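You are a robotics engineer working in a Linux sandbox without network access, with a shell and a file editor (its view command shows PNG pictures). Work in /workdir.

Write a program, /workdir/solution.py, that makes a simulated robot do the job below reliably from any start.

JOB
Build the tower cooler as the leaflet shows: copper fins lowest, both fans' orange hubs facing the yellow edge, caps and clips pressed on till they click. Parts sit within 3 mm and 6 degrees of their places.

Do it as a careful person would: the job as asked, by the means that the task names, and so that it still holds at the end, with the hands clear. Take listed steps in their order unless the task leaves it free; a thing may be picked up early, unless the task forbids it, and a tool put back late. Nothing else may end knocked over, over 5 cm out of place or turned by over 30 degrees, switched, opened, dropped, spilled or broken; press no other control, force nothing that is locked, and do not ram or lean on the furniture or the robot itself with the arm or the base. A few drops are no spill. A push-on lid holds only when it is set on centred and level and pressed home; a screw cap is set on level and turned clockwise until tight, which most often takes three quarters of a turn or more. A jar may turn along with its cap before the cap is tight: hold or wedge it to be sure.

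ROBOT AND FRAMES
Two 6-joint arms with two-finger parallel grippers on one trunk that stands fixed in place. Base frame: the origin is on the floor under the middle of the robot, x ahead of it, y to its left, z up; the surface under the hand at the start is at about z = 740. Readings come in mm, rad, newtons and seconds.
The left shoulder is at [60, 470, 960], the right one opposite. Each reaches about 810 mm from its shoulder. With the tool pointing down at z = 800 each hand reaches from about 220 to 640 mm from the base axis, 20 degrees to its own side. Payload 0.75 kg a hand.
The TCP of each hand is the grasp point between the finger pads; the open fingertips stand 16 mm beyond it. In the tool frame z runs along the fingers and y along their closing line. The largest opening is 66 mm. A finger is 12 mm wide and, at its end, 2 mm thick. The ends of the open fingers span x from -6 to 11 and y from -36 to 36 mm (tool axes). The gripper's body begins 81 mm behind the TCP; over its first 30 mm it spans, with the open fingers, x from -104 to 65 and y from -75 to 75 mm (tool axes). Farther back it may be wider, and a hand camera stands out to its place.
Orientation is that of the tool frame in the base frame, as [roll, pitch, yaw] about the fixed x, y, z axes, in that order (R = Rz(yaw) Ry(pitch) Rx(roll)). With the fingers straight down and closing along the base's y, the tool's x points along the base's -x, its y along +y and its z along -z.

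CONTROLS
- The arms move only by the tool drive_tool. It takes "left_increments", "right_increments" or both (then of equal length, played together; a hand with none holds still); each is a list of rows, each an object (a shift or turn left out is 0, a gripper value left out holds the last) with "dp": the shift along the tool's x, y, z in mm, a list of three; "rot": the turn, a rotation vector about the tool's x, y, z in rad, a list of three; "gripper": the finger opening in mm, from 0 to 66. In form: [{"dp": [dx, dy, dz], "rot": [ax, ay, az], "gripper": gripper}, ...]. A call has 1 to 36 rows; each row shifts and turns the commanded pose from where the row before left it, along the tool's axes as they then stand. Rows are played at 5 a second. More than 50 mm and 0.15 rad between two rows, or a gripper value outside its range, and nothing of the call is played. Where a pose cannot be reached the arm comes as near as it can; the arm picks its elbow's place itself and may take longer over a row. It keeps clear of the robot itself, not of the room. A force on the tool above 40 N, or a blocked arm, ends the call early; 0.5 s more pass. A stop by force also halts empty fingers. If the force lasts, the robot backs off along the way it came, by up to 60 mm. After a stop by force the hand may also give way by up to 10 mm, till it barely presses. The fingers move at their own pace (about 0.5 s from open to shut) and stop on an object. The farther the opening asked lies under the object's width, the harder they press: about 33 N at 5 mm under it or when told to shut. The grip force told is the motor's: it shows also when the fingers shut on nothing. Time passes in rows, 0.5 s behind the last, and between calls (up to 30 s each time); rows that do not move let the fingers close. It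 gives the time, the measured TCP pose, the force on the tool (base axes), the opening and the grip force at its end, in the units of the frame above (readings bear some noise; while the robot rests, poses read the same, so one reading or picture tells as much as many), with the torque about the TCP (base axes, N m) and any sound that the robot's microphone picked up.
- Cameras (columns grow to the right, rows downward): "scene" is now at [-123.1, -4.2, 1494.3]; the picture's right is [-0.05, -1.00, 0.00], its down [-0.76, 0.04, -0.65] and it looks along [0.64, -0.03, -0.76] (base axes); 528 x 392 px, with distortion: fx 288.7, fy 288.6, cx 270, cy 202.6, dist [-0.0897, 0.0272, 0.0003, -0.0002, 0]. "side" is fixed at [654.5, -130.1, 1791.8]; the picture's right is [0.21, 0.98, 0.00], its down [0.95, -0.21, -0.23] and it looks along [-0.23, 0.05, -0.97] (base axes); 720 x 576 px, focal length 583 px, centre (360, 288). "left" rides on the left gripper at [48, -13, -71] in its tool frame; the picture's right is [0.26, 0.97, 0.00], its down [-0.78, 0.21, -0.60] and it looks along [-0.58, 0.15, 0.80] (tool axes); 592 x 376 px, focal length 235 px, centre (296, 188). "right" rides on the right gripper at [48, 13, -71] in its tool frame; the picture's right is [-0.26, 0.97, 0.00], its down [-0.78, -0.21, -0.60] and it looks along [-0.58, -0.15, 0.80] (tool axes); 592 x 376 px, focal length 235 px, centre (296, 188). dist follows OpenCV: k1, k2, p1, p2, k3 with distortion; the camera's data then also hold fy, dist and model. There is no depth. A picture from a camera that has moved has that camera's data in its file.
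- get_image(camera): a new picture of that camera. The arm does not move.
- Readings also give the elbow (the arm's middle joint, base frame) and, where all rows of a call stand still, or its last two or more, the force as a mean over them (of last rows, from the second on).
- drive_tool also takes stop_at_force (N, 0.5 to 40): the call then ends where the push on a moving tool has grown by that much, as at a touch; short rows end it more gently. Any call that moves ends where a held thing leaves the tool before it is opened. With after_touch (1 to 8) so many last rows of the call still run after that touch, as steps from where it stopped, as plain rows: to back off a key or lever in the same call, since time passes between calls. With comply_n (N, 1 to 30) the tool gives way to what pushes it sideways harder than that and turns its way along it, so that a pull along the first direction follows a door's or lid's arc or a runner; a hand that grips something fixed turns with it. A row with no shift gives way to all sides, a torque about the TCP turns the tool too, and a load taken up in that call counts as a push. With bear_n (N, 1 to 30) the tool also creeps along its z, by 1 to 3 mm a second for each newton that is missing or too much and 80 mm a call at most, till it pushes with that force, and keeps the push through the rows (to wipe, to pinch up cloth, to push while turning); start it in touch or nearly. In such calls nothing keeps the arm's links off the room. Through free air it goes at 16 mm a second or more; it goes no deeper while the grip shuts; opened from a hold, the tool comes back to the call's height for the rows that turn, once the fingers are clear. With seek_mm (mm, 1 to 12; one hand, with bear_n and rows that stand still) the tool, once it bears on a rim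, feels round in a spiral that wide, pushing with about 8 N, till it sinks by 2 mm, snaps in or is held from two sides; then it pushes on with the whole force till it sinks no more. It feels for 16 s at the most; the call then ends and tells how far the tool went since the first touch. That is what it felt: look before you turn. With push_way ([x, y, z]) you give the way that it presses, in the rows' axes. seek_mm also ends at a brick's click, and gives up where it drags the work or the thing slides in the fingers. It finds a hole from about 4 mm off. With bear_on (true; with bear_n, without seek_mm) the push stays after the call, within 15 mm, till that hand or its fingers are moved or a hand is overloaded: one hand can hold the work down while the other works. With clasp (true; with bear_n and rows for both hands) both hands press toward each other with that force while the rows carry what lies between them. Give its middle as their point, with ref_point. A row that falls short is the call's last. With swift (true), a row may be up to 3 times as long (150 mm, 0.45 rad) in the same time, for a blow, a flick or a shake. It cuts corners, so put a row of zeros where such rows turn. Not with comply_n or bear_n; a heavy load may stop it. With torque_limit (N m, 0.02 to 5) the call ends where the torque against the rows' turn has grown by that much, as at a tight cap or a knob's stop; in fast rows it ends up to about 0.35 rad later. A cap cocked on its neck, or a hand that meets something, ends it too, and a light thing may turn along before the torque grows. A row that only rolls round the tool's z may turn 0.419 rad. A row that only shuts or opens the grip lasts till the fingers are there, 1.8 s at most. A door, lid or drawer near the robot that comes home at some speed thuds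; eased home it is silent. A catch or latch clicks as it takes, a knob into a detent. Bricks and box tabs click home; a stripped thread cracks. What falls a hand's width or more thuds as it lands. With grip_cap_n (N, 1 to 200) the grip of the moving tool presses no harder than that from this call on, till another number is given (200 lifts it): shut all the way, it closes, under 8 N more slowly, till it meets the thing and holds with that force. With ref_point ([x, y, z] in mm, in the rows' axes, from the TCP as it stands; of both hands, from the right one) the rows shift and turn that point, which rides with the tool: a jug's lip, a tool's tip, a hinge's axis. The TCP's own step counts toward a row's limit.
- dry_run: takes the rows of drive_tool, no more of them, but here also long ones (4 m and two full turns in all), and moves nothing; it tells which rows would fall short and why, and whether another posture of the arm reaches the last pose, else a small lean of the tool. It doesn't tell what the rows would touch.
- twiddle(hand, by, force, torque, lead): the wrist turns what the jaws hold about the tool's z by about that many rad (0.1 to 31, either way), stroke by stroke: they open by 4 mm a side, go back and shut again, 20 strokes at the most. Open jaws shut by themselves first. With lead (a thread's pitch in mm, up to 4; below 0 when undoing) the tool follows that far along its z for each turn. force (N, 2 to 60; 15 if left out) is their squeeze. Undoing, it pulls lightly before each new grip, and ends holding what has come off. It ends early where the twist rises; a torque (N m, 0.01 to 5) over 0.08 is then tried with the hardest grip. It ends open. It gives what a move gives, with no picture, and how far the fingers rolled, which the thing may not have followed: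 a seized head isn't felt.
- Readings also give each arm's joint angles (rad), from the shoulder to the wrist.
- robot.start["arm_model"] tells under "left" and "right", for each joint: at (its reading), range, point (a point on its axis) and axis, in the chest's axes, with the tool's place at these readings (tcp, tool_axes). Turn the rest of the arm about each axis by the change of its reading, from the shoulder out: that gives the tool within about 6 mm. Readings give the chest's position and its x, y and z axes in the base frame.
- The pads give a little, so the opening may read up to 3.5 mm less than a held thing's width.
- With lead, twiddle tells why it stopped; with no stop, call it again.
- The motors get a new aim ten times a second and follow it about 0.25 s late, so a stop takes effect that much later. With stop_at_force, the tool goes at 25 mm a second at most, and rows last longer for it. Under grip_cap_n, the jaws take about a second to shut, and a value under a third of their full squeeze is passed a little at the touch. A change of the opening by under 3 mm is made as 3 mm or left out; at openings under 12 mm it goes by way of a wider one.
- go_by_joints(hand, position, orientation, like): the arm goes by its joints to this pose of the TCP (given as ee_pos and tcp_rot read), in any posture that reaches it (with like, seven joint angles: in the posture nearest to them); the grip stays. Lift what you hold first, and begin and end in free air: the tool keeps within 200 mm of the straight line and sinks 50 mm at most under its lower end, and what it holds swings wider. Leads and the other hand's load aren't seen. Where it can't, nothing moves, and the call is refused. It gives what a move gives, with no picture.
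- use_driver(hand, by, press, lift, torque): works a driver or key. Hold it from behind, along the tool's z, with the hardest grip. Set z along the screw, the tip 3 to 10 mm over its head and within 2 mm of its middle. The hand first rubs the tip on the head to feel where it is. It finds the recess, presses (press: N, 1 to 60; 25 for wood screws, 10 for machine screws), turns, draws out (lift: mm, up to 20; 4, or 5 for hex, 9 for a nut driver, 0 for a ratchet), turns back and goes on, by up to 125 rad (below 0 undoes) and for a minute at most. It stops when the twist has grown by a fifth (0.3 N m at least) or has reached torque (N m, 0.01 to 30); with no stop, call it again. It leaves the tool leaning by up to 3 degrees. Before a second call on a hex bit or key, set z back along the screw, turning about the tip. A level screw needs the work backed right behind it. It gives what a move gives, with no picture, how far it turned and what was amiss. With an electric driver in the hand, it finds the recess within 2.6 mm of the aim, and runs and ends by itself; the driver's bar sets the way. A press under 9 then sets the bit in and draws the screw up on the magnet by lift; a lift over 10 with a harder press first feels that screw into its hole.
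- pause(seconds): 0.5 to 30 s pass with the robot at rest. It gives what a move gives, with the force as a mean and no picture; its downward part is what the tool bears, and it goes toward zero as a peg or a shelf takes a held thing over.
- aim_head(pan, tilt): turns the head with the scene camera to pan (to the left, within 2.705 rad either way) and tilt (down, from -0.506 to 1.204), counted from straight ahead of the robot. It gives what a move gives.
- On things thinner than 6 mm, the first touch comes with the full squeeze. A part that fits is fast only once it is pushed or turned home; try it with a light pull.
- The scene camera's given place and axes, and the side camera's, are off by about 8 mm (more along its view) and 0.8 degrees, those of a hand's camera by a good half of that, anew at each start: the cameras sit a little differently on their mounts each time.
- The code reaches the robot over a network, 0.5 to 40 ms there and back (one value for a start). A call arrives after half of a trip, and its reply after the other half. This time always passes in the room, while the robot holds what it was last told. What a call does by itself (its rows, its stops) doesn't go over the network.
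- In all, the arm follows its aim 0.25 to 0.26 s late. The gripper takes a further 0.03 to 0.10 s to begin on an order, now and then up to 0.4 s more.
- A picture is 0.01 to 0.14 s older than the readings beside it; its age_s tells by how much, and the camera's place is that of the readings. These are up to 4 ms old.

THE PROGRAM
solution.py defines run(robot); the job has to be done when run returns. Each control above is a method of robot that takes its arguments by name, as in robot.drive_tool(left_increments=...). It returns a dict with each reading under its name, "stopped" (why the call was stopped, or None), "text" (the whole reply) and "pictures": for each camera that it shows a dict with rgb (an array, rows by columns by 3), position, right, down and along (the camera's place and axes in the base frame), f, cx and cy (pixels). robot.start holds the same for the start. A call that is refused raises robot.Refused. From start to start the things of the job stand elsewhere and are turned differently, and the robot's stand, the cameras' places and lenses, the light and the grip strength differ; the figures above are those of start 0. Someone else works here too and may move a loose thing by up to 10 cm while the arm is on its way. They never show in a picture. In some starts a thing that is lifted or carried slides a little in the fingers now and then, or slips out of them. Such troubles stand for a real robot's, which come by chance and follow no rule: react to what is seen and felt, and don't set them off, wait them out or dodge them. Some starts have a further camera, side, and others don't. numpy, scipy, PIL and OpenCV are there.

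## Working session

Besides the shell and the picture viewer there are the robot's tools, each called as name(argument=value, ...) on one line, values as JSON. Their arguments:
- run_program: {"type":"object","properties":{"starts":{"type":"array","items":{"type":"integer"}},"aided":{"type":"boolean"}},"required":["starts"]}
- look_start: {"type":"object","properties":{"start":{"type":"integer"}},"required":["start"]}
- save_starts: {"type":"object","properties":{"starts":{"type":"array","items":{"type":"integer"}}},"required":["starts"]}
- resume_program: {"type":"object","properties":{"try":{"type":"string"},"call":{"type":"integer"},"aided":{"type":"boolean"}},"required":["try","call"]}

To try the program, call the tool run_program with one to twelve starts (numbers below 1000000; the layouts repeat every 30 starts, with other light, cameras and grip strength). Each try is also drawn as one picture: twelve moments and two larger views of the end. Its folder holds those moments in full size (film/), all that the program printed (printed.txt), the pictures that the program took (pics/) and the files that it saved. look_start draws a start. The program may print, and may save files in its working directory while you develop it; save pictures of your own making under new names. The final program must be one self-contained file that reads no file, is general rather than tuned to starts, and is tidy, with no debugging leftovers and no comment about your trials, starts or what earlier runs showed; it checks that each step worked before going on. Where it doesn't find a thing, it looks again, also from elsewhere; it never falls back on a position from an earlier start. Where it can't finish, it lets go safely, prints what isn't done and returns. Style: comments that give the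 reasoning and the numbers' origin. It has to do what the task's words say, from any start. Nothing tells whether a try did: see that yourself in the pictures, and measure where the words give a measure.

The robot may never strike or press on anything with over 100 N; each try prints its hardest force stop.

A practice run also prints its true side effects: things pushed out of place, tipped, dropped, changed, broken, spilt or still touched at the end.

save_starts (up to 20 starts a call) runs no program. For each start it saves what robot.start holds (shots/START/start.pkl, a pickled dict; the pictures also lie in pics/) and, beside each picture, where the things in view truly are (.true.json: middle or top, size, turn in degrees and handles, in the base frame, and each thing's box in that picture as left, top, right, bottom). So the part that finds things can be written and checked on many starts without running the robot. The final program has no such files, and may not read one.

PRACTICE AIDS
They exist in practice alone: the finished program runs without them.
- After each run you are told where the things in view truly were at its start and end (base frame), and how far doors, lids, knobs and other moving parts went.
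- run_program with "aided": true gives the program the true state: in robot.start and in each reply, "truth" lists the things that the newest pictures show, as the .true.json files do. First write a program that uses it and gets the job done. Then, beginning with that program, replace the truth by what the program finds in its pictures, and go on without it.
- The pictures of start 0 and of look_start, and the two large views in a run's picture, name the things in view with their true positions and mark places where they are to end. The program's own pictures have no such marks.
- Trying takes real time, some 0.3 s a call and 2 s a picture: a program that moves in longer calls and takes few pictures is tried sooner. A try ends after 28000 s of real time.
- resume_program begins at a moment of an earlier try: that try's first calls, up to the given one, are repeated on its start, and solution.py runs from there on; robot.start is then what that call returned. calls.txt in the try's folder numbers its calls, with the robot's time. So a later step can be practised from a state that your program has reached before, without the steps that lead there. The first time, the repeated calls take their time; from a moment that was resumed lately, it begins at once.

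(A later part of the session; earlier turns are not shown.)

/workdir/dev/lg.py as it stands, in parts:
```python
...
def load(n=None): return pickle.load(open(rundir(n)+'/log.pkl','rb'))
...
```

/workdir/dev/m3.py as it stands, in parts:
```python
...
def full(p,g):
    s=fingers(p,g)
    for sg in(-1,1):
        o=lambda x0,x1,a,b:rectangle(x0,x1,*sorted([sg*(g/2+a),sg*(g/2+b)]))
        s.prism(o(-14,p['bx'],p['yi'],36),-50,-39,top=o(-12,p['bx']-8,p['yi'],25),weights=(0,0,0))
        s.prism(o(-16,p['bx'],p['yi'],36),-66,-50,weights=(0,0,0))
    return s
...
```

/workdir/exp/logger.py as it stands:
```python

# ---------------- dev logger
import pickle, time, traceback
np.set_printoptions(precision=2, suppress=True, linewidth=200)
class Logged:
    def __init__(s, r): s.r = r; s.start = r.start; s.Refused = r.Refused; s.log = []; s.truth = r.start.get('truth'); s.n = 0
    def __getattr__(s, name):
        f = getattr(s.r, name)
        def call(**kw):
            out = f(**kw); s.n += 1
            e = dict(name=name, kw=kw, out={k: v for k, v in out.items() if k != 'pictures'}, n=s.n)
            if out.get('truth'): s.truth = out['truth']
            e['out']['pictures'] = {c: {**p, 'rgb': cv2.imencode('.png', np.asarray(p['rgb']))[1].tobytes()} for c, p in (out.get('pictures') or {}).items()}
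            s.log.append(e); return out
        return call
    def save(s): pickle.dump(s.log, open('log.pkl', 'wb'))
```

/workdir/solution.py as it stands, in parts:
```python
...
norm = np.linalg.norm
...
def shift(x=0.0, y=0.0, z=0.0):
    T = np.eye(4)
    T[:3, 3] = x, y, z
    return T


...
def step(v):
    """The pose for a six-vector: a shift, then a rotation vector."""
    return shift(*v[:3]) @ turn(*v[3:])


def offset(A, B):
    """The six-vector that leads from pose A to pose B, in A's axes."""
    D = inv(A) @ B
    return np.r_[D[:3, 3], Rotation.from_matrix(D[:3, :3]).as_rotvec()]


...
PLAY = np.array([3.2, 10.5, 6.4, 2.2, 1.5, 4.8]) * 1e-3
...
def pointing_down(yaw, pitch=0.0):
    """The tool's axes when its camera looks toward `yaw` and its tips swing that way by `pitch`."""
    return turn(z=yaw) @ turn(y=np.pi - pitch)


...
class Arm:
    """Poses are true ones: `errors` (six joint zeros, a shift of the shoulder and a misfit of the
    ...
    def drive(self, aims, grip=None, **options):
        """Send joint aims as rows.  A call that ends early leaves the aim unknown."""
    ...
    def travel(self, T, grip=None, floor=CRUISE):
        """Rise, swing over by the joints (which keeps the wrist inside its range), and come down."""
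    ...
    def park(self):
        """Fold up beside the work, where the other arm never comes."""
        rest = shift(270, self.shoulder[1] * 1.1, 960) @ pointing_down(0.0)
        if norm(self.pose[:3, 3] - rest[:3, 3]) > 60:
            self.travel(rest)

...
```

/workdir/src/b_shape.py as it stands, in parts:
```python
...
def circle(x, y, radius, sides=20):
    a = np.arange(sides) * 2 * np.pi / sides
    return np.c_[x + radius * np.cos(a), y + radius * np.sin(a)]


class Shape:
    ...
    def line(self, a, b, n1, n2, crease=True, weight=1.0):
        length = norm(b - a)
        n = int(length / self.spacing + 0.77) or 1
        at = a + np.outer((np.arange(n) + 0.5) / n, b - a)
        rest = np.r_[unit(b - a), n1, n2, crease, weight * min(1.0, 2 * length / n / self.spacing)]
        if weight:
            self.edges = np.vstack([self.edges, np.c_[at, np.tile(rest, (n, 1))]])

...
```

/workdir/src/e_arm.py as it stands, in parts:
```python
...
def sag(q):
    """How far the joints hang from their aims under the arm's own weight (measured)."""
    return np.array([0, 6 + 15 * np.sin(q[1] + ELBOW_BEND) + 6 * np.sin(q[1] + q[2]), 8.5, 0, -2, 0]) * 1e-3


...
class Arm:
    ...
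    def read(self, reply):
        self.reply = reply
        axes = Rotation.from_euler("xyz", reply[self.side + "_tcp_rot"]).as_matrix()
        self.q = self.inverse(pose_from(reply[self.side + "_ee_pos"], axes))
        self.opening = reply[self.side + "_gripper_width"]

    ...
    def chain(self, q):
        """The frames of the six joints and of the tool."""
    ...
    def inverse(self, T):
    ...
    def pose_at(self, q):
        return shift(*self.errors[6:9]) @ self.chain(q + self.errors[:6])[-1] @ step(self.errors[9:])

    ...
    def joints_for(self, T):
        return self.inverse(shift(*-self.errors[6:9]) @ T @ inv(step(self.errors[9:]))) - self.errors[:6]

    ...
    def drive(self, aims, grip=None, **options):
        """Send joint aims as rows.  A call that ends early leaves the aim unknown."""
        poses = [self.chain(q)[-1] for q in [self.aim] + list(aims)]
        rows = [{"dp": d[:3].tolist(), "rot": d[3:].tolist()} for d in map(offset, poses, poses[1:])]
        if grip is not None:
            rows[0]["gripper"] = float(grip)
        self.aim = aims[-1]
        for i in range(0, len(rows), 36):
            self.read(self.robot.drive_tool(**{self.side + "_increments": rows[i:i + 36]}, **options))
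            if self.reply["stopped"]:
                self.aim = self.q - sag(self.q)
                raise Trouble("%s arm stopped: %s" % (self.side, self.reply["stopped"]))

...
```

```bash
cd /workdir && cat > exp/e7.py <<'EOF'
def run(robot):
    r=Logged(robot); out=[]
    try:
        arms={s:Arm(r,s) for s in('left','right')}
        a=arms['right']; arms['left'].park(); T=shift(350,-30,910)@pointing_down(1.0); a.travel(T,grip=0); rng=np.random.default_rng(0)
        c0=a.aim.copy()
        def dither(c,A):
            a.drive([c+PLAY*x*(-1)**i for i,x in enumerate(A)]+[c])
        # 1: dither repeatability
        for mode,A in (('d10',np.linspace(2.2,.6,10)),('d20',np.linspace(2.0,.6,20)),('dd16',np.repeat(np.linspace(1.8,.6,10),2)*np.tile([1,-1,-1,1],5))):
            for i in range(14):
                c=c0+rng.normal(0,.004,6); dither(c,A); q1=a.q.copy(); a.drive([c]*5); out.append((mode,c,q1,a.q.copy()))
        # 2: pulses from the centre
        for n in (1,3):
            for i in range(40):
                dither(c0,np.linspace(2.0,.6,14)); q0=a.q.copy(); u=rng.uniform(-2.2,2.2,6)*PLAY
                a.drive([c0+u]*n+[c0+np.sign(u)*np.maximum(abs(u)-PLAY,0)]); out.append(('p%d'%n,u,q0,a.q.copy()))
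    except Exception: traceback.print_exc()
    pickle.dump(out,open('out.pkl','wb'))
EOF
cat src/[a-e]_*.py exp/logger.py exp/e7.py > solution.py
```

```text
(no output)
```

run_program(starts=[2], aided=true)

```text
start 2: the program ran to its end; ended at 620 s after 250 calls; force stops 0; side effects: none; picture: runs/009_start2/film.png
truly, at the start (base frame, mm): cooler core middle [501.0, 58.0, 796.0], turned 112.0 degrees; fan cradle middle [476.0, -90.0, 751.0], turned -92.0 degrees; copper fin pack middle [491.0, 247.0, 759.0], turned -83.0 degrees; copper fin pack middle [552.0, 363.0, 759.0], turned -83.0 degrees; aluminium fin pack middle [403.0, 345.0, 759.0], turned -83.0 degrees; aluminium fin pack middle [565.0, 256.0, 759.0], turned -83.0 degrees; aluminium fin pack middle [416.0, 238.0, 759.0], turned -83.0 degrees; aluminium fin pack middle [478.0, 354.0, 759.0], turned -83.0 degrees; top cover middle [671.0, -101.0, 744.0], turned 107.0 degrees; cooler fan middle [551.0, -282.0, 780.0], turned 92.0 degrees; cooler fan middle [327.0, -76.0, 780.0], turned 156.0 degrees; pipe cap middle [279.0, 77.0, 746.0], turned -111.0 degrees; pipe cap middle [335.0, -256.0, 746.0], turned 106.0 degrees; pipe cap middle [345.0, -206.0, 746.0], turned 73.0 degrees; pipe cap middle [614.0, -88.0, 746.0], turned 170.0 degrees; fan clip middle [681.0, -242.0, 746.0], turned -162.0 degrees
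truly, at the end (base frame, mm): cooler core middle [501.0, 58.0, 796.0], turned 112.0 degrees; fan cradle middle [476.0, -90.0, 751.0], turned -92.0 degrees; copper fin pack middle [491.0, 247.0, 759.0], turned -83.0 degrees; copper fin pack middle [552.0, 363.0, 759.0], turned -83.0 degrees; aluminium fin pack middle [403.0, 345.0, 759.0], turned -83.0 degrees; aluminium fin pack middle [565.0, 256.0, 759.0], turned -83.0 degrees; aluminium fin pack middle [416.0, 238.0, 759.0], turned -83.0 degrees; aluminium fin pack middle [478.0, 354.0, 759.0], turned -83.0 degrees; top cover middle [671.0, -101.0, 744.0], turned 107.0 degrees; cooler fan middle [551.0, -282.0, 780.0], turned 92.0 degrees; cooler fan middle [327.0, -76.0, 780.0], turned 156.0 degrees; pipe cap middle [279.0, 77.0, 746.0], turned -111.0 degrees; pipe cap middle [335.0, -256.0, 746.0], turned 106.0 degrees; pipe cap middle [345.0, -206.0, 746.0], turned 73.0 degrees; pipe cap middle [614.0, -88.0, 746.0], turned 170.0 degrees; fan clip middle [681.0, -242.0, 746.0], turned -162.0 degrees
```

```bash
cd /workdir && cat > dev/c6.py <<'EOF'
import pickle,numpy as np,cv2,glob
np.set_printoptions(precision=1,suppress=True,linewidth=200)
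O=pickle.load(open(sorted(glob.glob('/workdir/runs/*/out.pkl'))[-1],'rb'))
for m in('d10','d20','dd16'):
    E=np.array([o[1:] for o in O if o[0]==m])*1e3
    print(m,'mean',(E[:,1]-E[:,0]).mean(0),'sd',(E[:,1]-E[:,0]).std(0),'slope',np.array([np.polyfit(E[:,0,j],E[:,1,j],1)[0] for j in range(6)]).round(2),'creep',(E[:,2]-E[:,1]).mean(0),(E[:,2]-E[:,1]).std(0))
im=np.full((800,1500,3),255,np.uint8)
for j in range(6):
    ox,oy=250+500*(j%3),200+400*(j//3); k=9 if j in(1,2) else 18
    cv2.line(im,(ox-240,oy),(ox+240,oy),(0,0,0)); cv2.line(im,(ox,oy-190),(ox,oy+190),(0,0,0))
    for t in range(-25,26,5):
        if abs(t*k)<240: cv2.putText(im,str(t),(ox+t*k-5,oy+14),0,.4,(0,0,0))
        if abs(t*k)<190: cv2.putText(im,str(t),(ox+3,oy-t*k+4),0,.4,(0,0,0))
    for m,c in(('p1',(255,0,0)),('p3',(0,0,255))):
        E=np.array([o[1:] for o in O if o[0]==m])*1e3
        for e in E: cv2.circle(im,(int(ox+k*e[0,j]),int(oy-k*(e[2,j]-e[1,j]))),3,c,-1)
        if j==0: print(m,'q0 sd',E[:,1].std(0))
cv2.imwrite('/workdir/v/a.png',im)
EOF
python dev/c6.py
```

```text
d10 mean [ 4.  25.  14.6 -1.2 -9.8  3.4] sd [1.8 4.4 4.5 1.5 4.1 1.5] slope [0.9 0.2 0.9 0.9 0.6 0.8] creep [ 0.1 -0.2 -0.4  0.1 -0.3  0.1] [0.3 0.7 1.6 0.5 2.6 0.3]
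d20 mean [  2.4  22.9  15.3   0.  -13.3   2.5] sd [1.7 3.2 3.8 1.4 3.9 1.9] slope [0.8 0.4 1.1 1.  0.7 0.9] creep [-0.  -0.1  0.2  0.2 -0.4 -0.1] [0.2 0.6 1.  0.6 1.4 0.3]
dd16 mean [  1.7  23.   18.6  -0.5 -15.3   2.3] sd [1.9 3.2 4.7 1.  3.2 3.1] slope [0.9 0.7 1.  1.  0.9 0.8] creep [-0.1 -0.  -0.4  0.3  0.9 -0.2] [0.2 0.8 1.7 0.7 2.5 0.7]
p1 q0 sd [ 3.1  6.3 11.3  1.2  5.8  4.4]
p3 q0 sd [ 2.3  6.2 13.5  1.3  7.6  5. ]
```

View /workdir/v/a.png

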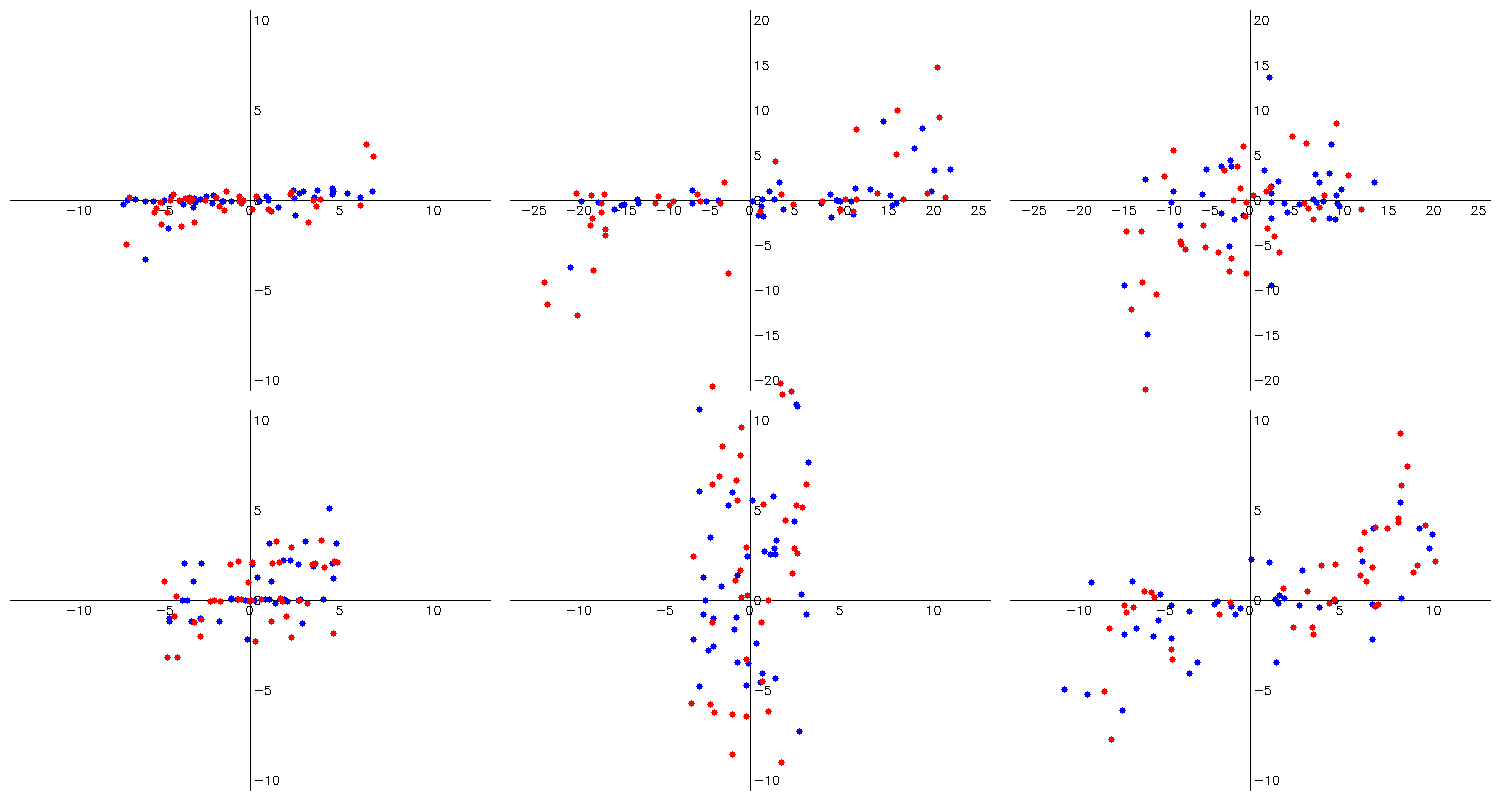

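```bash
cd /workdir && cat > dev/c7.py <<'EOF'
import pickle,numpy as np,cv2,glob
np.set_printoptions(precision=1,suppress=True,linewidth=200)
O=pickle.load(open(sorted(glob.glob('/workdir/runs/*/out.pkl'))[-1],'rb'))
E=np.array([o[1:] for o in O if o[0][0]=='p'])*1e3
print((E[::3,1]-E[0,1]).T.round(0).astype(int))
E=np.array([o[1:] for o in O if o[0][0]=='d'])*1e3
print((E[::2,1]-E[::2,0]).T.round(0).astype(int))
EOF
python dev/c7.py; sed -n '20,24p' runs/009_start2/calls.txt | cut -c1-700; ls runs/009_start2
```

```text
[[  0   0   1   3   1   4   3   6   6   8   7   7   9   9   9  10  12  11  10  14  13  13  14  15  17  14  16]
 [  0   5   6   0  11  14  13  14  12  17  18  15  21  22  23  24  28  26  30  28  29  31  34  37  36  36  37]
 [  0  -2  -4   2 -19  -8  -5 -14 -16 -24 -20 -25 -27 -35 -33 -35 -37 -36 -35 -48 -43 -54 -56 -61 -60 -68 -65]
 [  0  -1  -2  -1  -2  -3  -2  -1   0  -1   2   0  -3  -1  -1   0  -2   0   0  -2   0   0  -2   0   0   2   0]
 [  0   2   7   1  13   4   2   9   9  12  15  10  15  15  17  11  17  20  14  27  14  18  26  24  23  35  26]
 [  0   0   3   7   7   6   8   8   8  12  11  11  15  15  18  19  19  20  21  23  25  26  28  29  31  28  30]]
[[  1   4   4   5   6   3   4   3   0   3   4   4   0   1  -2   2   2   0   5   2   4]
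 [ 29  25  20  33  24  29  27  22  30  19  21  18  25  24  21  24  23  25  17  28  23]
 [ 10  19  18  15  14  16  15  21  11  10  12  17  16  14  23  14  10  17  24  21  17]
 [ -1  -2  -3   0  -2  -1   1   1   1  -2   1   1  -1   2   0  -2  -1   0   0  -1  -1]
 [ -7 -16 -13 -11  -6 -15 -12 -15 -15  -6  -8 -21 -16 -14 -17 -13 -13 -10 -21 -21 -14]
 [  3   2   6   3   5   4   1   0   1   5   4   5   1   5  -3   4   4  -3   7   4   5]]
20 39.4 s drive_tool
21 42.3 s drive_tool
22 43.9 s drive_tool
23 46.6 s drive_tool
24 48.1 s drive_tool
calls.txt
film
film.png
out.pkl
pics
printed.txt
solution.py
```

```bash
cd /workdir && python - <<'EOF'
s=open('/workdir/src/e_arm.py').read()
s=s.replace('''        poses = [self.chain(q)[-1] for q in [self.aim] + list(aims)]
        rows = [{"dp": d[:3].tolist(), "rot": d[3:].tolist()} for d in map(offset, poses, poses[1:])]
        if grip is not None:
            rows[0]["gripper"] = float(grip)
        self.aim = aims[-1]
''','''        T, rows = self.chain(self.aim)[-1], []
        for q in aims:
            d = offset(T, self.chain(q)[-1])
            d = np.r_[d[:3].round(1), d[3:].round(3)]   # rounded here, so that the robot's rounding cannot add up
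            rows.append({"dp": d[:3].tolist(), "rot": d[3:].tolist()})
            T = T @ step(d)
        if grip is not None:
            rows[0]["gripper"] = float(grip)
        self.aim = self.inverse(T)
''')
open('/workdir/src/e_arm.py','w').write(s)
EOF
cat > exp/e8.py <<'EOF'
def run(robot):
    r=Logged(robot)
    try:
        arms={s:Arm(r,s) for s in('left','right')}
        a=arms['right']; arms['left'].park(); rng=np.random.default_rng(0)
        def err(T): 
            d=offset(T,a.pose); return np.r_[d[:3],d[5]*1e3]
        for V in (1,2,3):
          E=[]
          for i in range(10):
            T=shift(330+rng.normal(0,15),-35+rng.normal(0,15),900)@pointing_down(1.0); e=[]
            a.travel(shift(*rng.normal(0,10,2),30)@T,grip=0)
            q=a.joints_for(T); down=a.joints_for(shift(z=-1)@T)-q; s=np.sign(down); s[[0,3,5]]=1
            if V in(1,3):
                c=q-sag(q)+s*PLAY; B=s*(2.6*PLAY+[.006,.012,.012,.006,.006,.006])
                for k in range(4):
                    a.drive([c-B*x for x in ((1,1,.5,0,0) if V==1 else (1,1,.8,.6,.4,.2,0,0))]); e.append(err(T)); c=c-(a.q-q)*(1 if k==0 else .7)
            else:
                side=np.array([1,0,0,1,0,1])*1e-3
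                for k,(hgt,lat) in enumerate(((14,14),(8,7),(4,3),(0,0))):
                    t=q-down*hgt-side*lat
                    if k==0: a.drive([t-sag(t)+s*PLAY-s*x*(2*PLAY+.01) for x in(1,1,.5,0,0)])
                    else: a.drive([a.aim+(t-a.q)]*2)
                    e.append(err(a.pose_at(t)))
            a.drive([a.aim+down*x for x in(3,6,9,9)]); e.append(err(shift(z=-9)@T)); E.append(np.concatenate(e))
          E=np.array(E); print('V',V,'rms',np.sqrt((E**2).mean(0)).reshape(-1,4).round(1).tolist()); print(E[:4].round(1))
    except Exception: traceback.print_exc()
    r.save()
EOF
cat src/[a-e]_*.py exp/logger.py exp/e8.py > solution.py
```

```text
(no output)
```

run_program(starts=[2])

```text
start 2: the program ran to its end; ended at 92 s after 60 calls; force stops 0; side effects: none; picture: runs/010_start2/film.png
truly, at the start (base frame, mm): cooler core middle [501.0, 58.0, 796.0], turned 112.0 degrees; fan cradle middle [476.0, -90.0, 751.0], turned -92.0 degrees; copper fin pack middle [491.0, 247.0, 759.0], turned -83.0 degrees; copper fin pack middle [552.0, 363.0, 759.0], turned -83.0 degrees; aluminium fin pack middle [403.0, 345.0, 759.0], turned -83.0 degrees; aluminium fin pack middle [565.0, 256.0, 759.0], turned -83.0 degrees; aluminium fin pack middle [416.0, 238.0, 759.0], turned -83.0 degrees; aluminium fin pack middle [478.0, 354.0, 759.0], turned -83.0 degrees; top cover middle [671.0, -101.0, 744.0], turned 107.0 degrees; cooler fan middle [551.0, -282.0, 780.0], turned 92.0 degrees; cooler fan middle [327.0, -76.0, 780.0], turned 156.0 degrees; pipe cap middle [279.0, 77.0, 746.0], turned -111.0 degrees; pipe cap middle [335.0, -256.0, 746.0], turned 106.0 degrees; pipe cap middle [345.0, -206.0, 746.0],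 turned 73.0 degrees; pipe cap middle [614.0, -88.0, 746.0], turned 170.0 degrees; fan clip middle [681.0, -242.0, 746.0], turned -162.0 degrees
truly, at the end (base frame, mm): cooler core middle [501.0, 58.0, 796.0], turned 112.0 degrees; fan cradle middle [476.0, -90.0, 751.0], turned -92.0 degrees; copper fin pack middle [491.0, 247.0, 759.0], turned -83.0 degrees; copper fin pack middle [552.0, 363.0, 759.0], turned -83.0 degrees; aluminium fin pack middle [403.0, 345.0, 759.0], turned -83.0 degrees; aluminium fin pack middle [565.0, 256.0, 759.0], turned -83.0 degrees; aluminium fin pack middle [416.0, 238.0, 759.0], turned -83.0 degrees; aluminium fin pack middle [478.0, 354.0, 759.0], turned -83.0 degrees; top cover middle [671.0, -101.0, 744.0], turned 107.0 degrees; cooler fan middle [551.0, -282.0, 780.0], turned 92.0 degrees; cooler fan middle [327.0, -76.0, 780.0], turned 156.0 degrees; pipe cap middle [279.0, 77.0, 746.0], turned -111.0 degrees; pipe cap middle [335.0, -256.0, 746.0], turned 106.0 degrees; pipe cap middle [345.0, -206.0, 746.0], turned 73.0 degrees; pipe cap middle [614.0, -88.0, 746.0], turned 170.0 degrees; fan clip middle [681.0, -242.0, 746.0], turned -162.0 degrees
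Traceback (most recent call last):
  File "solution.py", line 734, in run
    a.travel(shift(*rng.normal(0,10,2),30)@T,grip=0)
    ~~~~~~~~^^^^^^^^^^^^^^^^^^^^^^^^^^^^^^^^^^^^^^^^
  File "solution.py", line 677, in travel
    self.follow(self.paced(corners, 40.0 if self.load is None else 30.0), grip)
    ~~~~~~~~~~~^^^^^^^^^^^^^^^^^^^^^^^^^^^^^^^^^^^^^^^^^^^^^^^^^^^^^^^^^^^^^^^^
  File "solution.py", line 613, in follow
    self.drive(aims + [aims[-1]] * 2 + [path[-1] - sag(path[-1])], grip)
    ~~~~~~~~~~^^^^^^^^^^^^^^^^^^^^^^^^^^^^^^^^^^^^^^^^^^^^^^^^^^^^^^^^^^
  File "solution.py", line 601, in drive
    self.read(self.robot.drive_tool(**{self.side + "_increments": rows[i:i + 36]}, **options))
              ~~~~~~~~~~~~~~~~~~~~~^^^^^^^^^^^^^^^^^^^^^^^^^^^^^^^^^^^^^^^^^^^^^^^^^^^^^^^^^^
  File "solution.py", line 716, in call
    out = f(**kw); s.n += 1
Refused: row 1 steps farther than a row can; nothing moved
```

```bash
cd /workdir && python - <<'EOF'
import pickle,numpy as np
L=pickle.load(open('/workdir/runs/010_start2/log.pkl','rb'))
for e in L[-26:]:
    o=e['out']; print(e['n'],len(e['kw'].get('right_increments',[])),o['right_ee_pos'],o['right_tcp_rot'],o['right_joint angles'],o['stopped'])
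print(L[-1]['out']['text'][:600])
EOF
```

```text
34 5 [322.6, -39.9, 898.2] [3.142, -0.005, -2.137] [1.023, 0.586, 0.0, 1.25, 0.0, 1.311, 0.017] None
35 4 [322.5, -39.7, 888.2] [3.142, -0.007, -2.138] [1.023, 0.597, 0.0, 1.265, 0.0, 1.286, 0.017] None
36 7 [323.0, -13.1, 928.7] [3.142, -0.004, -2.138] [1.049, 0.653, 0.0, 1.03, 0.0, 1.463, 0.044] None
37 5 [327.7, -13.8, 902.4] [3.14, 0.009, -2.14] [1.04, 0.668, 0.0, 1.093, 0.002, 1.374, 0.037] None
38 5 [327.0, -15.0, 894.3] [3.14, -0.017, -2.147] [1.04, 0.691, 0.0, 1.079, 0.002, 1.391, 0.044] None
39 5 [330.9, -12.7, 900.2] [-3.142, 0.009, -2.138] [1.037, 0.681, 0.0, 1.077, 0.0, 1.375, 0.031] None
40 5 [328.2, -14.7, 903.4] [3.142, 0.004, -2.145] [1.038, 0.67, 0.0, 1.086, -0.002, 1.384, 0.042] None
41 4 [327.1, -15.8, 893.5] [-3.141, 0.0, -2.146] [1.04, 0.674, 0.0, 1.112, 0.0, 1.356, 0.044] None
42 7 [335.9, -43.4, 927.9] [-3.141, -0.002, -2.143] [0.997, 0.574, 0.0, 1.171, 0.0, 1.4, -0.003] None
43 5 [343.4, -32.2, 902.6] [-3.142, 0.011, -2.142] [0.997, 0.637, 0.0, 1.147, 0.0, 1.347, -0.005] None
44 5 [342.9, -34.2, 897.7] [3.14, -0.014, -2.141] [0.995, 0.654, 0.0, 1.134, 0.0, 1.368, -0.007] None
45 5 [345.1, -33.1, 904.3] [-3.141, 0.007, -2.143] [0.993, 0.641, 0.0, 1.136, 0.0, 1.36, -0.007] None
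46 5 [343.6, -32.6, 900.1] [-3.142, 0.004, -2.143] [0.995, 0.644, 0.0, 1.143, 0.0, 1.353, -0.005] None
47 4 [343.2, -32.4, 891.2] [-3.142, 0.002, -2.143] [0.997, 0.653, 0.0, 1.159, 0.0, 1.33, -0.002] None
48 7 [313.1, -33.0, 928.8] [-3.142, 0.004, -2.143] [1.045, 0.559, 0.0, 1.194, 0.0, 1.386, 0.047] None
49 5 [321.7, -29.7, 902.5] [3.14, 0.003, -2.136] [1.033, 0.607, 0.0, 1.201, 0.002, 1.332, 0.028] None
50 5 [323.6, -31.8, 902.3] [-3.142, 0.003, -2.147] [1.03, 0.604, 0.0, 1.206, -0.002, 1.328, 0.033] None
51 5 [323.5, -33.9, 900.2] [-3.14, 0.0, -2.138] [1.028, 0.6, 0.0, 1.218, -0.002, 1.323, 0.024] None
52 5 [324.1, -32.0, 897.2] [3.138, -0.005, -2.145] [1.028, 0.614, 0.0, 1.204, 0.003, 1.328, 0.03] None
53 4 [322.6, -30.6, 890.3] [3.138, -0.002, -2.143] [1.031, 0.621, 0.0, 1.216, 0.003, 1.306, 0.03] None
54 7 [328.3, -23.5, 932.9] [3.138, -0.002, -2.138] [1.03, 0.625, 0.0, 1.066, 0.003, 1.454, 0.024] None
55 5 [331.2, -24.7, 902.2] [3.14, 0.009, -2.145] [1.023, 0.637, 0.0, 1.148, 0.002, 1.347, 0.026] None
56 5 [325.9, -27.6, 899.0] [-3.14, -0.002, -2.135] [1.03, 0.63, 0.0, 1.171, -0.002, 1.344, 0.023] None
57 5 [326.9, -28.4, 898.6] [-3.141, -0.004, -2.143] [1.026, 0.63, 0.0, 1.171, 0.0, 1.344, 0.028] None
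58 5 [327.9, -26.6, 899.9] [-3.142, 0.0, -2.143] [1.028, 0.634, 0.0, 1.162, 0.0, 1.347, 0.028] None
59 4 [326.8, -26.3, 893.2] [-3.142, 0.002, -2.143] [1.03, 0.637, 0.0, 1.178, 0.0, 1.325, 0.03] None
clock: 92.4
left_ee_pos: [268.9, 516.3, 961.6]
left_tcp_rot: [3.136, 0.002, 3.138]
left_force: [0.2, -0.6, 0.6]
left_torque: [0.0, 0.0, 0.01]
left_gripper_width: 66.0
left_grasp_force: 0.1
left_joint angles: [-0.215, -0.429, 0.0, 2.327, -0.005, 1.243, -0.218]
left_elbow: [-9.0, 455.0, 1258.1]
right_ee_pos: [326.8, -26.3, 893.2]
right_tcp_rot: [-3.142, 0.002, -2.143]
right_force: [1.5, 0.6, 0.8]
right_torque: [-0.04, -0.01, 0.04]
right_gripper_width: 0.0
right_grasp_force: 20.5
right_joint angles: [1.03, 0.637, 0.0, 1.178, 0.0, 1.325, 0.03]
right_elbow: [177.0, -276.0, 1166.0]
right joints allo
```

```bash
cd /workdir && python - <<'EOF'
s=open('/workdir/src/e_arm.py').read()
s=s.replace('''            d = offset(T, self.chain(q)[-1])
            d = np.r_[d[:3].round(1), d[3:].round(3)]   # rounded here, so that the robot's rounding cannot add up
            rows.append({"dp": d[:3].tolist(), "rot": d[3:].tolist()})
            T = T @ step(d)
''','''            goal, excess = self.chain(q)[-1], np.inf
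            while excess > 1:
                d = offset(T, goal)
                excess = max(norm(d[:3]) / 48, norm(d[3:]) / 0.145, 1)
                d = np.r_[(d[:3] / excess).round(1), (d[3:] / excess).round(3)]     # so that rounding cannot add up
                rows.append({"dp": d[:3].tolist(), "rot": d[3:].tolist()})
                T = T @ step(d)
''')
open('/workdir/src/e_arm.py','w').write(s)
EOF
cat > exp/e8.py <<'EOF'
def run(robot):
    r=Logged(robot); out=[]
    try:
        arms={s:Arm(r,s) for s in('left','right')}
        a=arms['right']; arms['left'].park(); rng=np.random.default_rng(0)
        T=shift(330,-35,900)@pointing_down(1.0); a.travel(T,grip=0); c=a.aim.copy()
        raw=lambda: np.array(a.reply['right_joint angles'])[[0,1,3,4,5,6]]
        s=np.array([1,1,1,1,-1,1])
        def go(tag,xs):
            a.drive([c+s*x*1e-3 for x in xs]); out.append((tag,a.aim.copy(),raw()))
        for rep in range(2):
            go('slow',[-15,-30,-40,-40])
            for x in list(range(-37,41,3))+list(range(37,-41,-3)): go('slow',[x])
        for rep in range(5): go('fast',[-40,-40,-40,-20,0,0])
        for rep in range(5): go('med',[-40,-40,-40,-32,-24,-16,-8,0,0])
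        for rep in range(5): go('still',[0,0,0])
    except Exception: traceback.print_exc()
    pickle.dump(out,open('out.pkl','wb'))
EOF
cat src/[a-e]_*.py exp/logger.py exp/e8.py > solution.py
cat > dev/c8.py <<'EOF'
import pickle,numpy as np,cv2,glob
np.set_printoptions(precision=1,suppress=True,linewidth=200)
O=pickle.load(open(sorted(glob.glob('/workdir/runs/*/out.pkl'))[-1],'rb'))
A=np.array([o[1] for o in O])*1e3; Q=np.array([o[2] for o in O])*1e3; c=A[-1]; tag=np.array([o[0] for o in O])
im=np.full((900,1500,3),255,np.uint8); k=5
for j in range(6):
    ox,oy=250+500*(j%3),225+450*(j//3); m=(Q[tag=='slow',j]-A[tag=='slow',j]).mean()
    cv2.line(im,(ox-240,oy),(ox+240,oy),(0,0,0)); cv2.line(im,(ox,oy-210),(ox,oy+210),(0,0,0))
    for t in range(-40,41,10): cv2.putText(im,str(t),(ox+t*k-5,oy+14),0,.4,(0,0,0)); cv2.putText(im,str(t),(ox+3,oy-t*k+4),0,.4,(0,0,0))
    P=np.c_[ox+k*(A[:,j]-c[j]),oy-k*(Q[:,j]-c[j]-m)].astype(int); n=(tag=='slow').sum()//2
    cv2.polylines(im,[P[:n]],0,(255,0,0)); cv2.polylines(im,[P[n:2*n]],0,(0,160,0))
    for p in P[2*n:]: cv2.circle(im,tuple(p),3,(0,0,255))
print((Q-A)[tag!='slow'].T)
cv2.imwrite('/workdir/v/a.png',im)
EOF
```

```text
(no output)
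```

run_program(starts=[2], aided=true)

```text
start 2: the program ran to its end; ended at 116 s after 127 calls; force stops 0; side effects: none; picture: runs/011_start2/film.png
truly, at the start (base frame, mm): cooler core middle [501.0, 58.0, 796.0], turned 112.0 degrees; fan cradle middle [476.0, -90.0, 751.0], turned -92.0 degrees; copper fin pack middle [491.0, 247.0, 759.0], turned -83.0 degrees; copper fin pack middle [552.0, 363.0, 759.0], turned -83.0 degrees; aluminium fin pack middle [403.0, 345.0, 759.0], turned -83.0 degrees; aluminium fin pack middle [565.0, 256.0, 759.0], turned -83.0 degrees; aluminium fin pack middle [416.0, 238.0, 759.0], turned -83.0 degrees; aluminium fin pack middle [478.0, 354.0, 759.0], turned -83.0 degrees; top cover middle [671.0, -101.0, 744.0], turned 107.0 degrees; cooler fan middle [551.0, -282.0, 780.0], turned 92.0 degrees; cooler fan middle [327.0, -76.0, 780.0], turned 156.0 degrees; pipe cap middle [279.0, 77.0, 746.0], turned -111.0 degrees; pipe cap middle [335.0, -256.0, 746.0], turned 106.0 degrees; pipe cap middle [345.0, -206.0, 746.0], turned 73.0 degrees; pipe cap middle [614.0, -88.0, 746.0], turned 170.0 degrees; fan clip middle [681.0, -242.0, 746.0], turned -162.0 degrees
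truly, at the end (base frame, mm): cooler core middle [501.0, 58.0, 796.0], turned 112.0 degrees; fan cradle middle [476.0, -90.0, 751.0], turned -92.0 degrees; copper fin pack middle [491.0, 247.0, 759.0], turned -83.0 degrees; copper fin pack middle [552.0, 363.0, 759.0], turned -83.0 degrees; aluminium fin pack middle [403.0, 345.0, 759.0], turned -83.0 degrees; aluminium fin pack middle [565.0, 256.0, 759.0], turned -83.0 degrees; aluminium fin pack middle [416.0, 238.0, 759.0], turned -83.0 degrees; aluminium fin pack middle [478.0, 354.0, 759.0], turned -83.0 degrees; top cover middle [671.0, -101.0, 744.0], turned 107.0 degrees; cooler fan middle [551.0, -282.0, 780.0], turned 92.0 degrees; cooler fan middle [327.0, -76.0, 780.0], turned 156.0 degrees; pipe cap middle [279.0, 77.0, 746.0], turned -111.0 degrees; pipe cap middle [335.0, -256.0, 746.0], turned 106.0 degrees; pipe cap middle [345.0, -206.0, 746.0], turned 73.0 degrees; pipe cap middle [614.0, -88.0, 746.0], turned 170.0 degrees; fan clip middle [681.0, -242.0, 746.0], turned -162.0 degrees
```

```bash
cd /workdir && python dev/c8.py
```

```text
[[  2.    2.    1.9   3.9   3.9  -3.1   1.   -1.    2.   -1.   -1.   -1.   -1.   -1.   -1. ]
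 [  7.   13.2   6.2   7.2   0.2  11.1  14.   11.2  11.1  13.9  13.9  13.9  13.9  15.9  15.9]
 [ 11.1   3.2  11.1  20.   16.9   6.1  -5.6  -1.1  -5.8   1.5   1.5   1.5   3.5   3.5   3.5]
 [ -5.3  -5.3  -5.3  -4.2  -4.2  -2.2  -7.2  -0.2  -5.2  -4.2  -4.2  -4.2  -4.2  -4.2  -4.2]
 [ -6.2  -4.4  -4.3 -11.3  -1.2  -1.3   9.5   5.7   5.5   0.4   0.4   0.4   0.4   0.4   0.4]
 [ -1.8  -0.7  -1.9   1.2  -0.7  -3.7  -0.6  -7.6  -0.6  -3.5  -3.5  -3.5  -3.5  -3.5  -3.5]]
```

View /workdir/v/a.png

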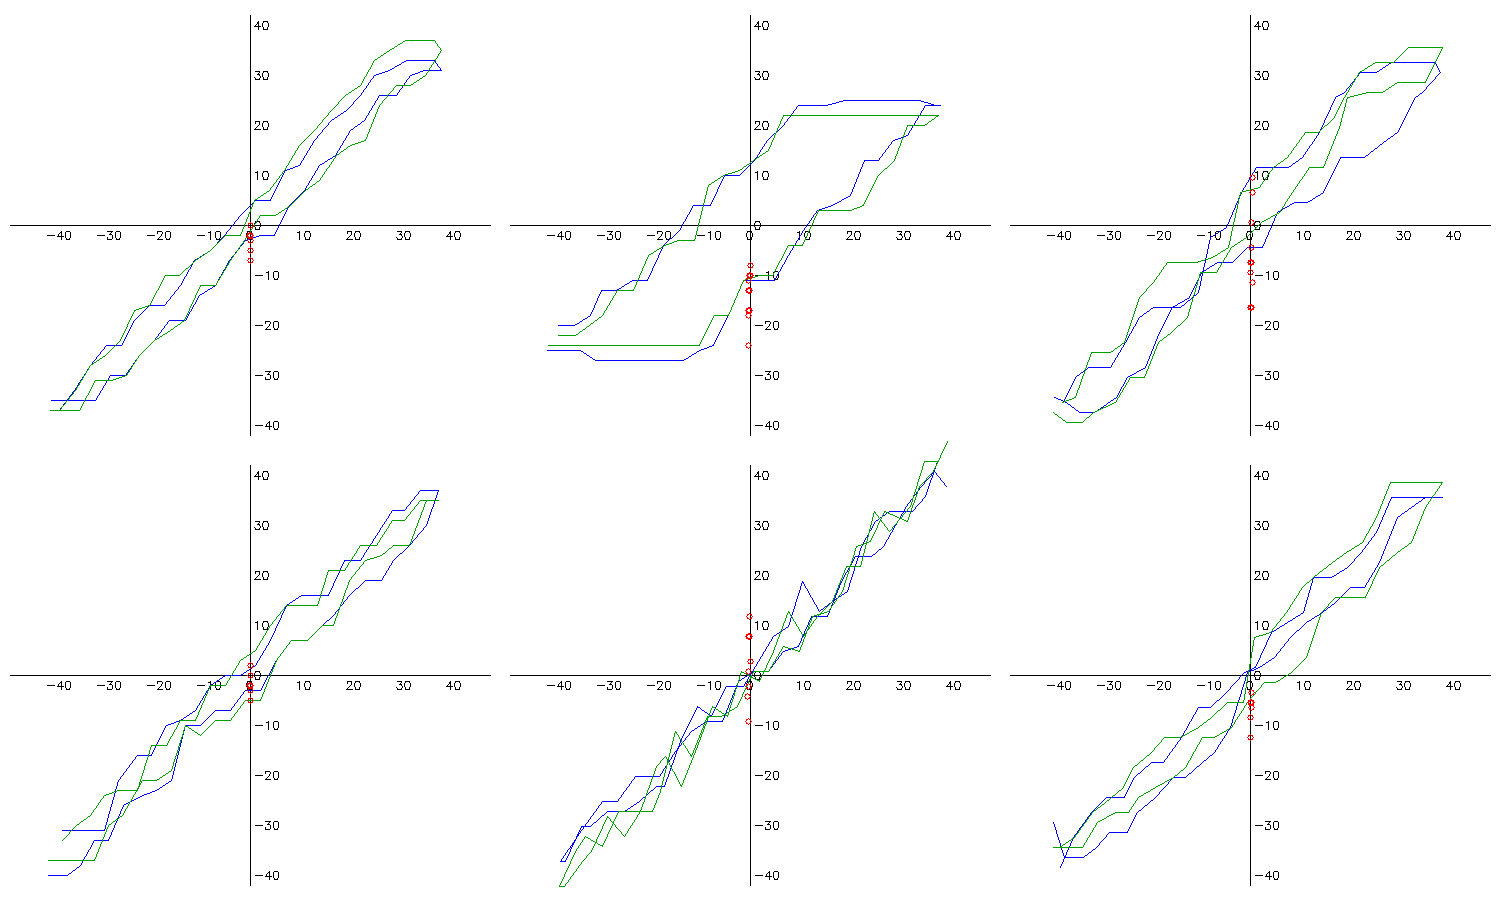

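```bash
cd /workdir && cat > exp/e8.py <<'EOF'
def run(robot):
    r=Logged(robot); out=[]
    try:
        arms={s:Arm(r,s) for s in('left','right')}
        a=arms['right']; arms['left'].park(); rng=np.random.default_rng(0)
        T=shift(330,-35,940)@pointing_down(1.0)
        def seq(tag,rows,n):
            a.travel(T,grip=0); a.drive([a.joints_for(shift(z=-x)@T)-sag(a.q) for x in (5,10,15)]); a.drive([a.aim]*5)
            C=a.chain(a.aim)[-1]; E=[]
            for i in range(n):
                rr=rows(i); a.read(r.drive_tool(right_increments=[{'dp':list(map(float,x[:3])),'rot':list(map(float,x[3:]))} for x in rr]))
                for x in rr: C=C@step(np.array(x,float))
                E.append(offset(C,a.pose)*[1,1,1,1e3,1e3,1e3])
            a.aim=a.inverse(C); E=np.array(E); out.append((tag,E))
        seq('z2',lambda i:[[0,0,2,0,0,0]],20)
        seq('z.5',lambda i:[[0,0,.5,0,0,0]],20)
        seq('z.1pm',lambda i:[[0,0,.1*(-1)**i,0,0,0]],14)
        seq('z4x.5',lambda i:[[0,0,.5,0,0,0]]*4,20)
        seq('rot1pm',lambda i:[[0,0,0,0,0,.001*(-1)**i]],14)
        seq('z2rot',lambda i:[[0,0,2,0,0,.004]],20)
        seq('z5',lambda i:[[0,0,5,0,0,0]],10)
        seq('x2',lambda i:[[2,0,0,0,0,0]],20)
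    except Exception: traceback.print_exc()
    pickle.dump(out,open('out.pkl','wb'))
EOF
cat src/[a-e]_*.py exp/logger.py exp/e8.py > solution.py
cat > dev/c8.py <<'EOF'
import pickle,numpy as np,cv2,glob
np.set_printoptions(precision=2,suppress=True,linewidth=200)
O=pickle.load(open(sorted(glob.glob('/workdir/runs/*/out.pkl'))[-1],'rb'))
for t,E in O: print(t,'sd',E[3:].std(0),'dsd',np.diff(E[3:],axis=0).std(0))
for i in (0,1,2): print(O[i][0]); print(O[i][1].T.round(1))
EOF
```

```text
(no output)
```

run_program(starts=[2], aided=true)

```text
start 2: the program ran to its end; ended at 157 s after 167 calls; force stops 0; side effects: none; picture: runs/012_start2/film.png
truly, at the start (base frame, mm): cooler core middle [501.0, 58.0, 796.0], turned 112.0 degrees; fan cradle middle [476.0, -90.0, 751.0], turned -92.0 degrees; copper fin pack middle [491.0, 247.0, 759.0], turned -83.0 degrees; copper fin pack middle [552.0, 363.0, 759.0], turned -83.0 degrees; aluminium fin pack middle [403.0, 345.0, 759.0], turned -83.0 degrees; aluminium fin pack middle [565.0, 256.0, 759.0], turned -83.0 degrees; aluminium fin pack middle [416.0, 238.0, 759.0], turned -83.0 degrees; aluminium fin pack middle [478.0, 354.0, 759.0], turned -83.0 degrees; top cover middle [671.0, -101.0, 744.0], turned 107.0 degrees; cooler fan middle [551.0, -282.0, 780.0], turned 92.0 degrees; cooler fan middle [327.0, -76.0, 780.0], turned 156.0 degrees; pipe cap middle [279.0, 77.0, 746.0], turned -111.0 degrees; pipe cap middle [335.0, -256.0, 746.0], turned 106.0 degrees; pipe cap middle [345.0, -206.0, 746.0], turned 73.0 degrees; pipe cap middle [614.0, -88.0, 746.0], turned 170.0 degrees; fan clip middle [681.0, -242.0, 746.0], turned -162.0 degrees
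truly, at the end (base frame, mm): cooler core middle [501.0, 58.0, 796.0], turned 112.0 degrees; fan cradle middle [476.0, -90.0, 751.0], turned -92.0 degrees; copper fin pack middle [491.0, 247.0, 759.0], turned -83.0 degrees; copper fin pack middle [552.0, 363.0, 759.0], turned -83.0 degrees; aluminium fin pack middle [403.0, 345.0, 759.0], turned -83.0 degrees; aluminium fin pack middle [565.0, 256.0, 759.0], turned -83.0 degrees; aluminium fin pack middle [416.0, 238.0, 759.0], turned -83.0 degrees; aluminium fin pack middle [478.0, 354.0, 759.0], turned -83.0 degrees; top cover middle [671.0, -101.0, 744.0], turned 107.0 degrees; cooler fan middle [551.0, -282.0, 780.0], turned 92.0 degrees; cooler fan middle [327.0, -76.0, 780.0], turned 156.0 degrees; pipe cap middle [279.0, 77.0, 746.0], turned -111.0 degrees; pipe cap middle [335.0, -256.0, 746.0], turned 106.0 degrees; pipe cap middle [345.0, -206.0, 746.0], turned 73.0 degrees; pipe cap middle [614.0, -88.0, 746.0], turned 170.0 degrees; fan clip middle [681.0, -242.0, 746.0], turned -162.0 degrees
```

```bash
cd /workdir && python dev/c8.py
```

```text
z2 sd [0.31 0.23 0.61 0.   1.04 0.  ] dsd [0.34 0.18 0.74 0.   1.3  0.  ]
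z.5 sd [0.37 0.19 0.5  0.   2.17 0.  ] dsd [0.23 0.15 0.57 0.   1.59 0.  ]
z.1pm sd [0.04 0.06 0.07 0.   0.   0.  ] dsd [0.04 0.03 0.11 0.   0.   0.  ]
z4x.5 sd [0.58 0.15 0.8  0.02 2.24 0.62] dsd [0.77 0.14 0.92 0.01 2.63 0.48]
rot1pm sd [0.57 0.07 0.42 0.55 3.8  0.5 ] dsd [0.38 0.06 0.22 0.49 2.19 1.  ]
z2rot sd [0.45 0.2  0.79 1.21 2.64 2.01] dsd [0.45 0.28 0.92 1.36 2.93 3.03]
z5 sd [0.37 0.08 0.54 0.52 0.99 0.  ] dsd [0.43 0.1  0.6  0.46 1.37 0.  ]
x2 sd [0.36 0.26 0.71 0.   0.75 0.  ] dsd [0.49 0.22 0.66 0.   0.83 0.  ]
z2
[[ 0.9  1.4  1.2  1.6  1.3  1.8  2.4  1.8  1.6  2.   1.9  1.7  1.8  1.6  1.1  1.   1.5  1.6  1.6  1.6]
 [-0.6 -0.3 -0.3 -0.3 -0.2 -0.3 -0.  -0.3 -0.   0.  -0.  -0.2  0.   0.3  0.4  0.2  0.2  0.3  0.5  0.2]
 [ 9.8  9.4  8.2  8.2  7.5  7.5  7.3  6.5  6.9  7.1  7.9  8.   7.1  6.6  5.9  7.8  8.   7.4  6.6  7.3]
 [-1.4 -1.4 -1.4 -1.4 -1.4 -1.4 -1.4 -1.4 -1.4 -1.4 -1.4 -1.4 -1.4 -1.4 -1.4 -1.4 -1.4 -1.4 -1.4 -1.4]
 [20.1 20.1 18.1 18.1 17.1 17.1 17.1 17.1 15.1 15.1 17.1 15.1 17.1 18.1 17.1 17.1 17.1 15.1 15.1 17.1]
 [ 1.1  1.1  1.1  1.1  1.1  1.1  1.1  1.1  1.1  1.1  1.1  1.1  1.1  1.1  1.1  1.1  1.1  1.1  1.1  1.1]]
z.5
[[-0.  -0.1 -0.1 -0.2 -0.6 -0.6 -0.4 -0.6 -0.5 -0.2 -0.5 -0.4 -0.3 -0.2  0.2  0.5  0.2  0.2  0.4  0.4]
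 [ 0.4  0.5  0.5  0.5  0.6  0.6  0.6  0.7  0.6  1.1  1.   1.   1.   0.8  0.9  0.9  0.9  1.   0.9  0.9]
 [ 5.2  4.8  4.4  4.   3.7  3.4  4.8  4.7  4.3  3.8  4.2  3.7  3.4  3.9  5.   4.8  4.4  4.   3.8  3.4]
 [-1.  -1.  -1.  -1.  -1.  -1.  -1.  -1.  -1.  -1.  -1.  -1.  -1.  -1.  -1.  -1.  -1.  -1.  -1.  -1. ]
 [11.4 11.4 11.4 11.4  8.4  9.4  9.4  8.4  8.4  9.4  8.4  8.4  8.4  8.4 12.4 14.4 12.4 12.4 12.4 14.4]
 [ 1.4  1.4  1.4  1.4  1.4  1.4  1.4  1.4  1.4  1.4  1.4  1.4  1.4  1.4  1.4  1.4  1.4  1.4  1.4  1.4]]
z.1pm
[[ 1.1  1.2  1.2  1.3  1.4  1.4  1.4  1.4  1.4  1.3  1.3  1.3  1.3  1.3]
 [ 0.8  0.8  0.8  0.9  0.8  0.8  0.8  0.8  0.8  0.9  0.9  1.   1.   1. ]
 [ 9.1  9.2  9.1  9.3  9.2  9.3  9.2  9.3  9.2  9.3  9.1  9.2  9.1  9.2]
 [-0.8 -0.8 -0.8 -0.8 -0.8 -0.8 -0.8 -0.8 -0.8 -0.8 -0.8 -0.8 -0.8 -0.8]
 [19.5 19.5 19.5 19.5 19.5 19.5 19.5 19.5 19.5 19.5 19.5 19.5 19.5 19.5]
 [ 1.5  1.5  1.5  1.5  1.5  1.5  1.5  1.5  1.5  1.5  1.5  1.5  1.5  1.5]]
```

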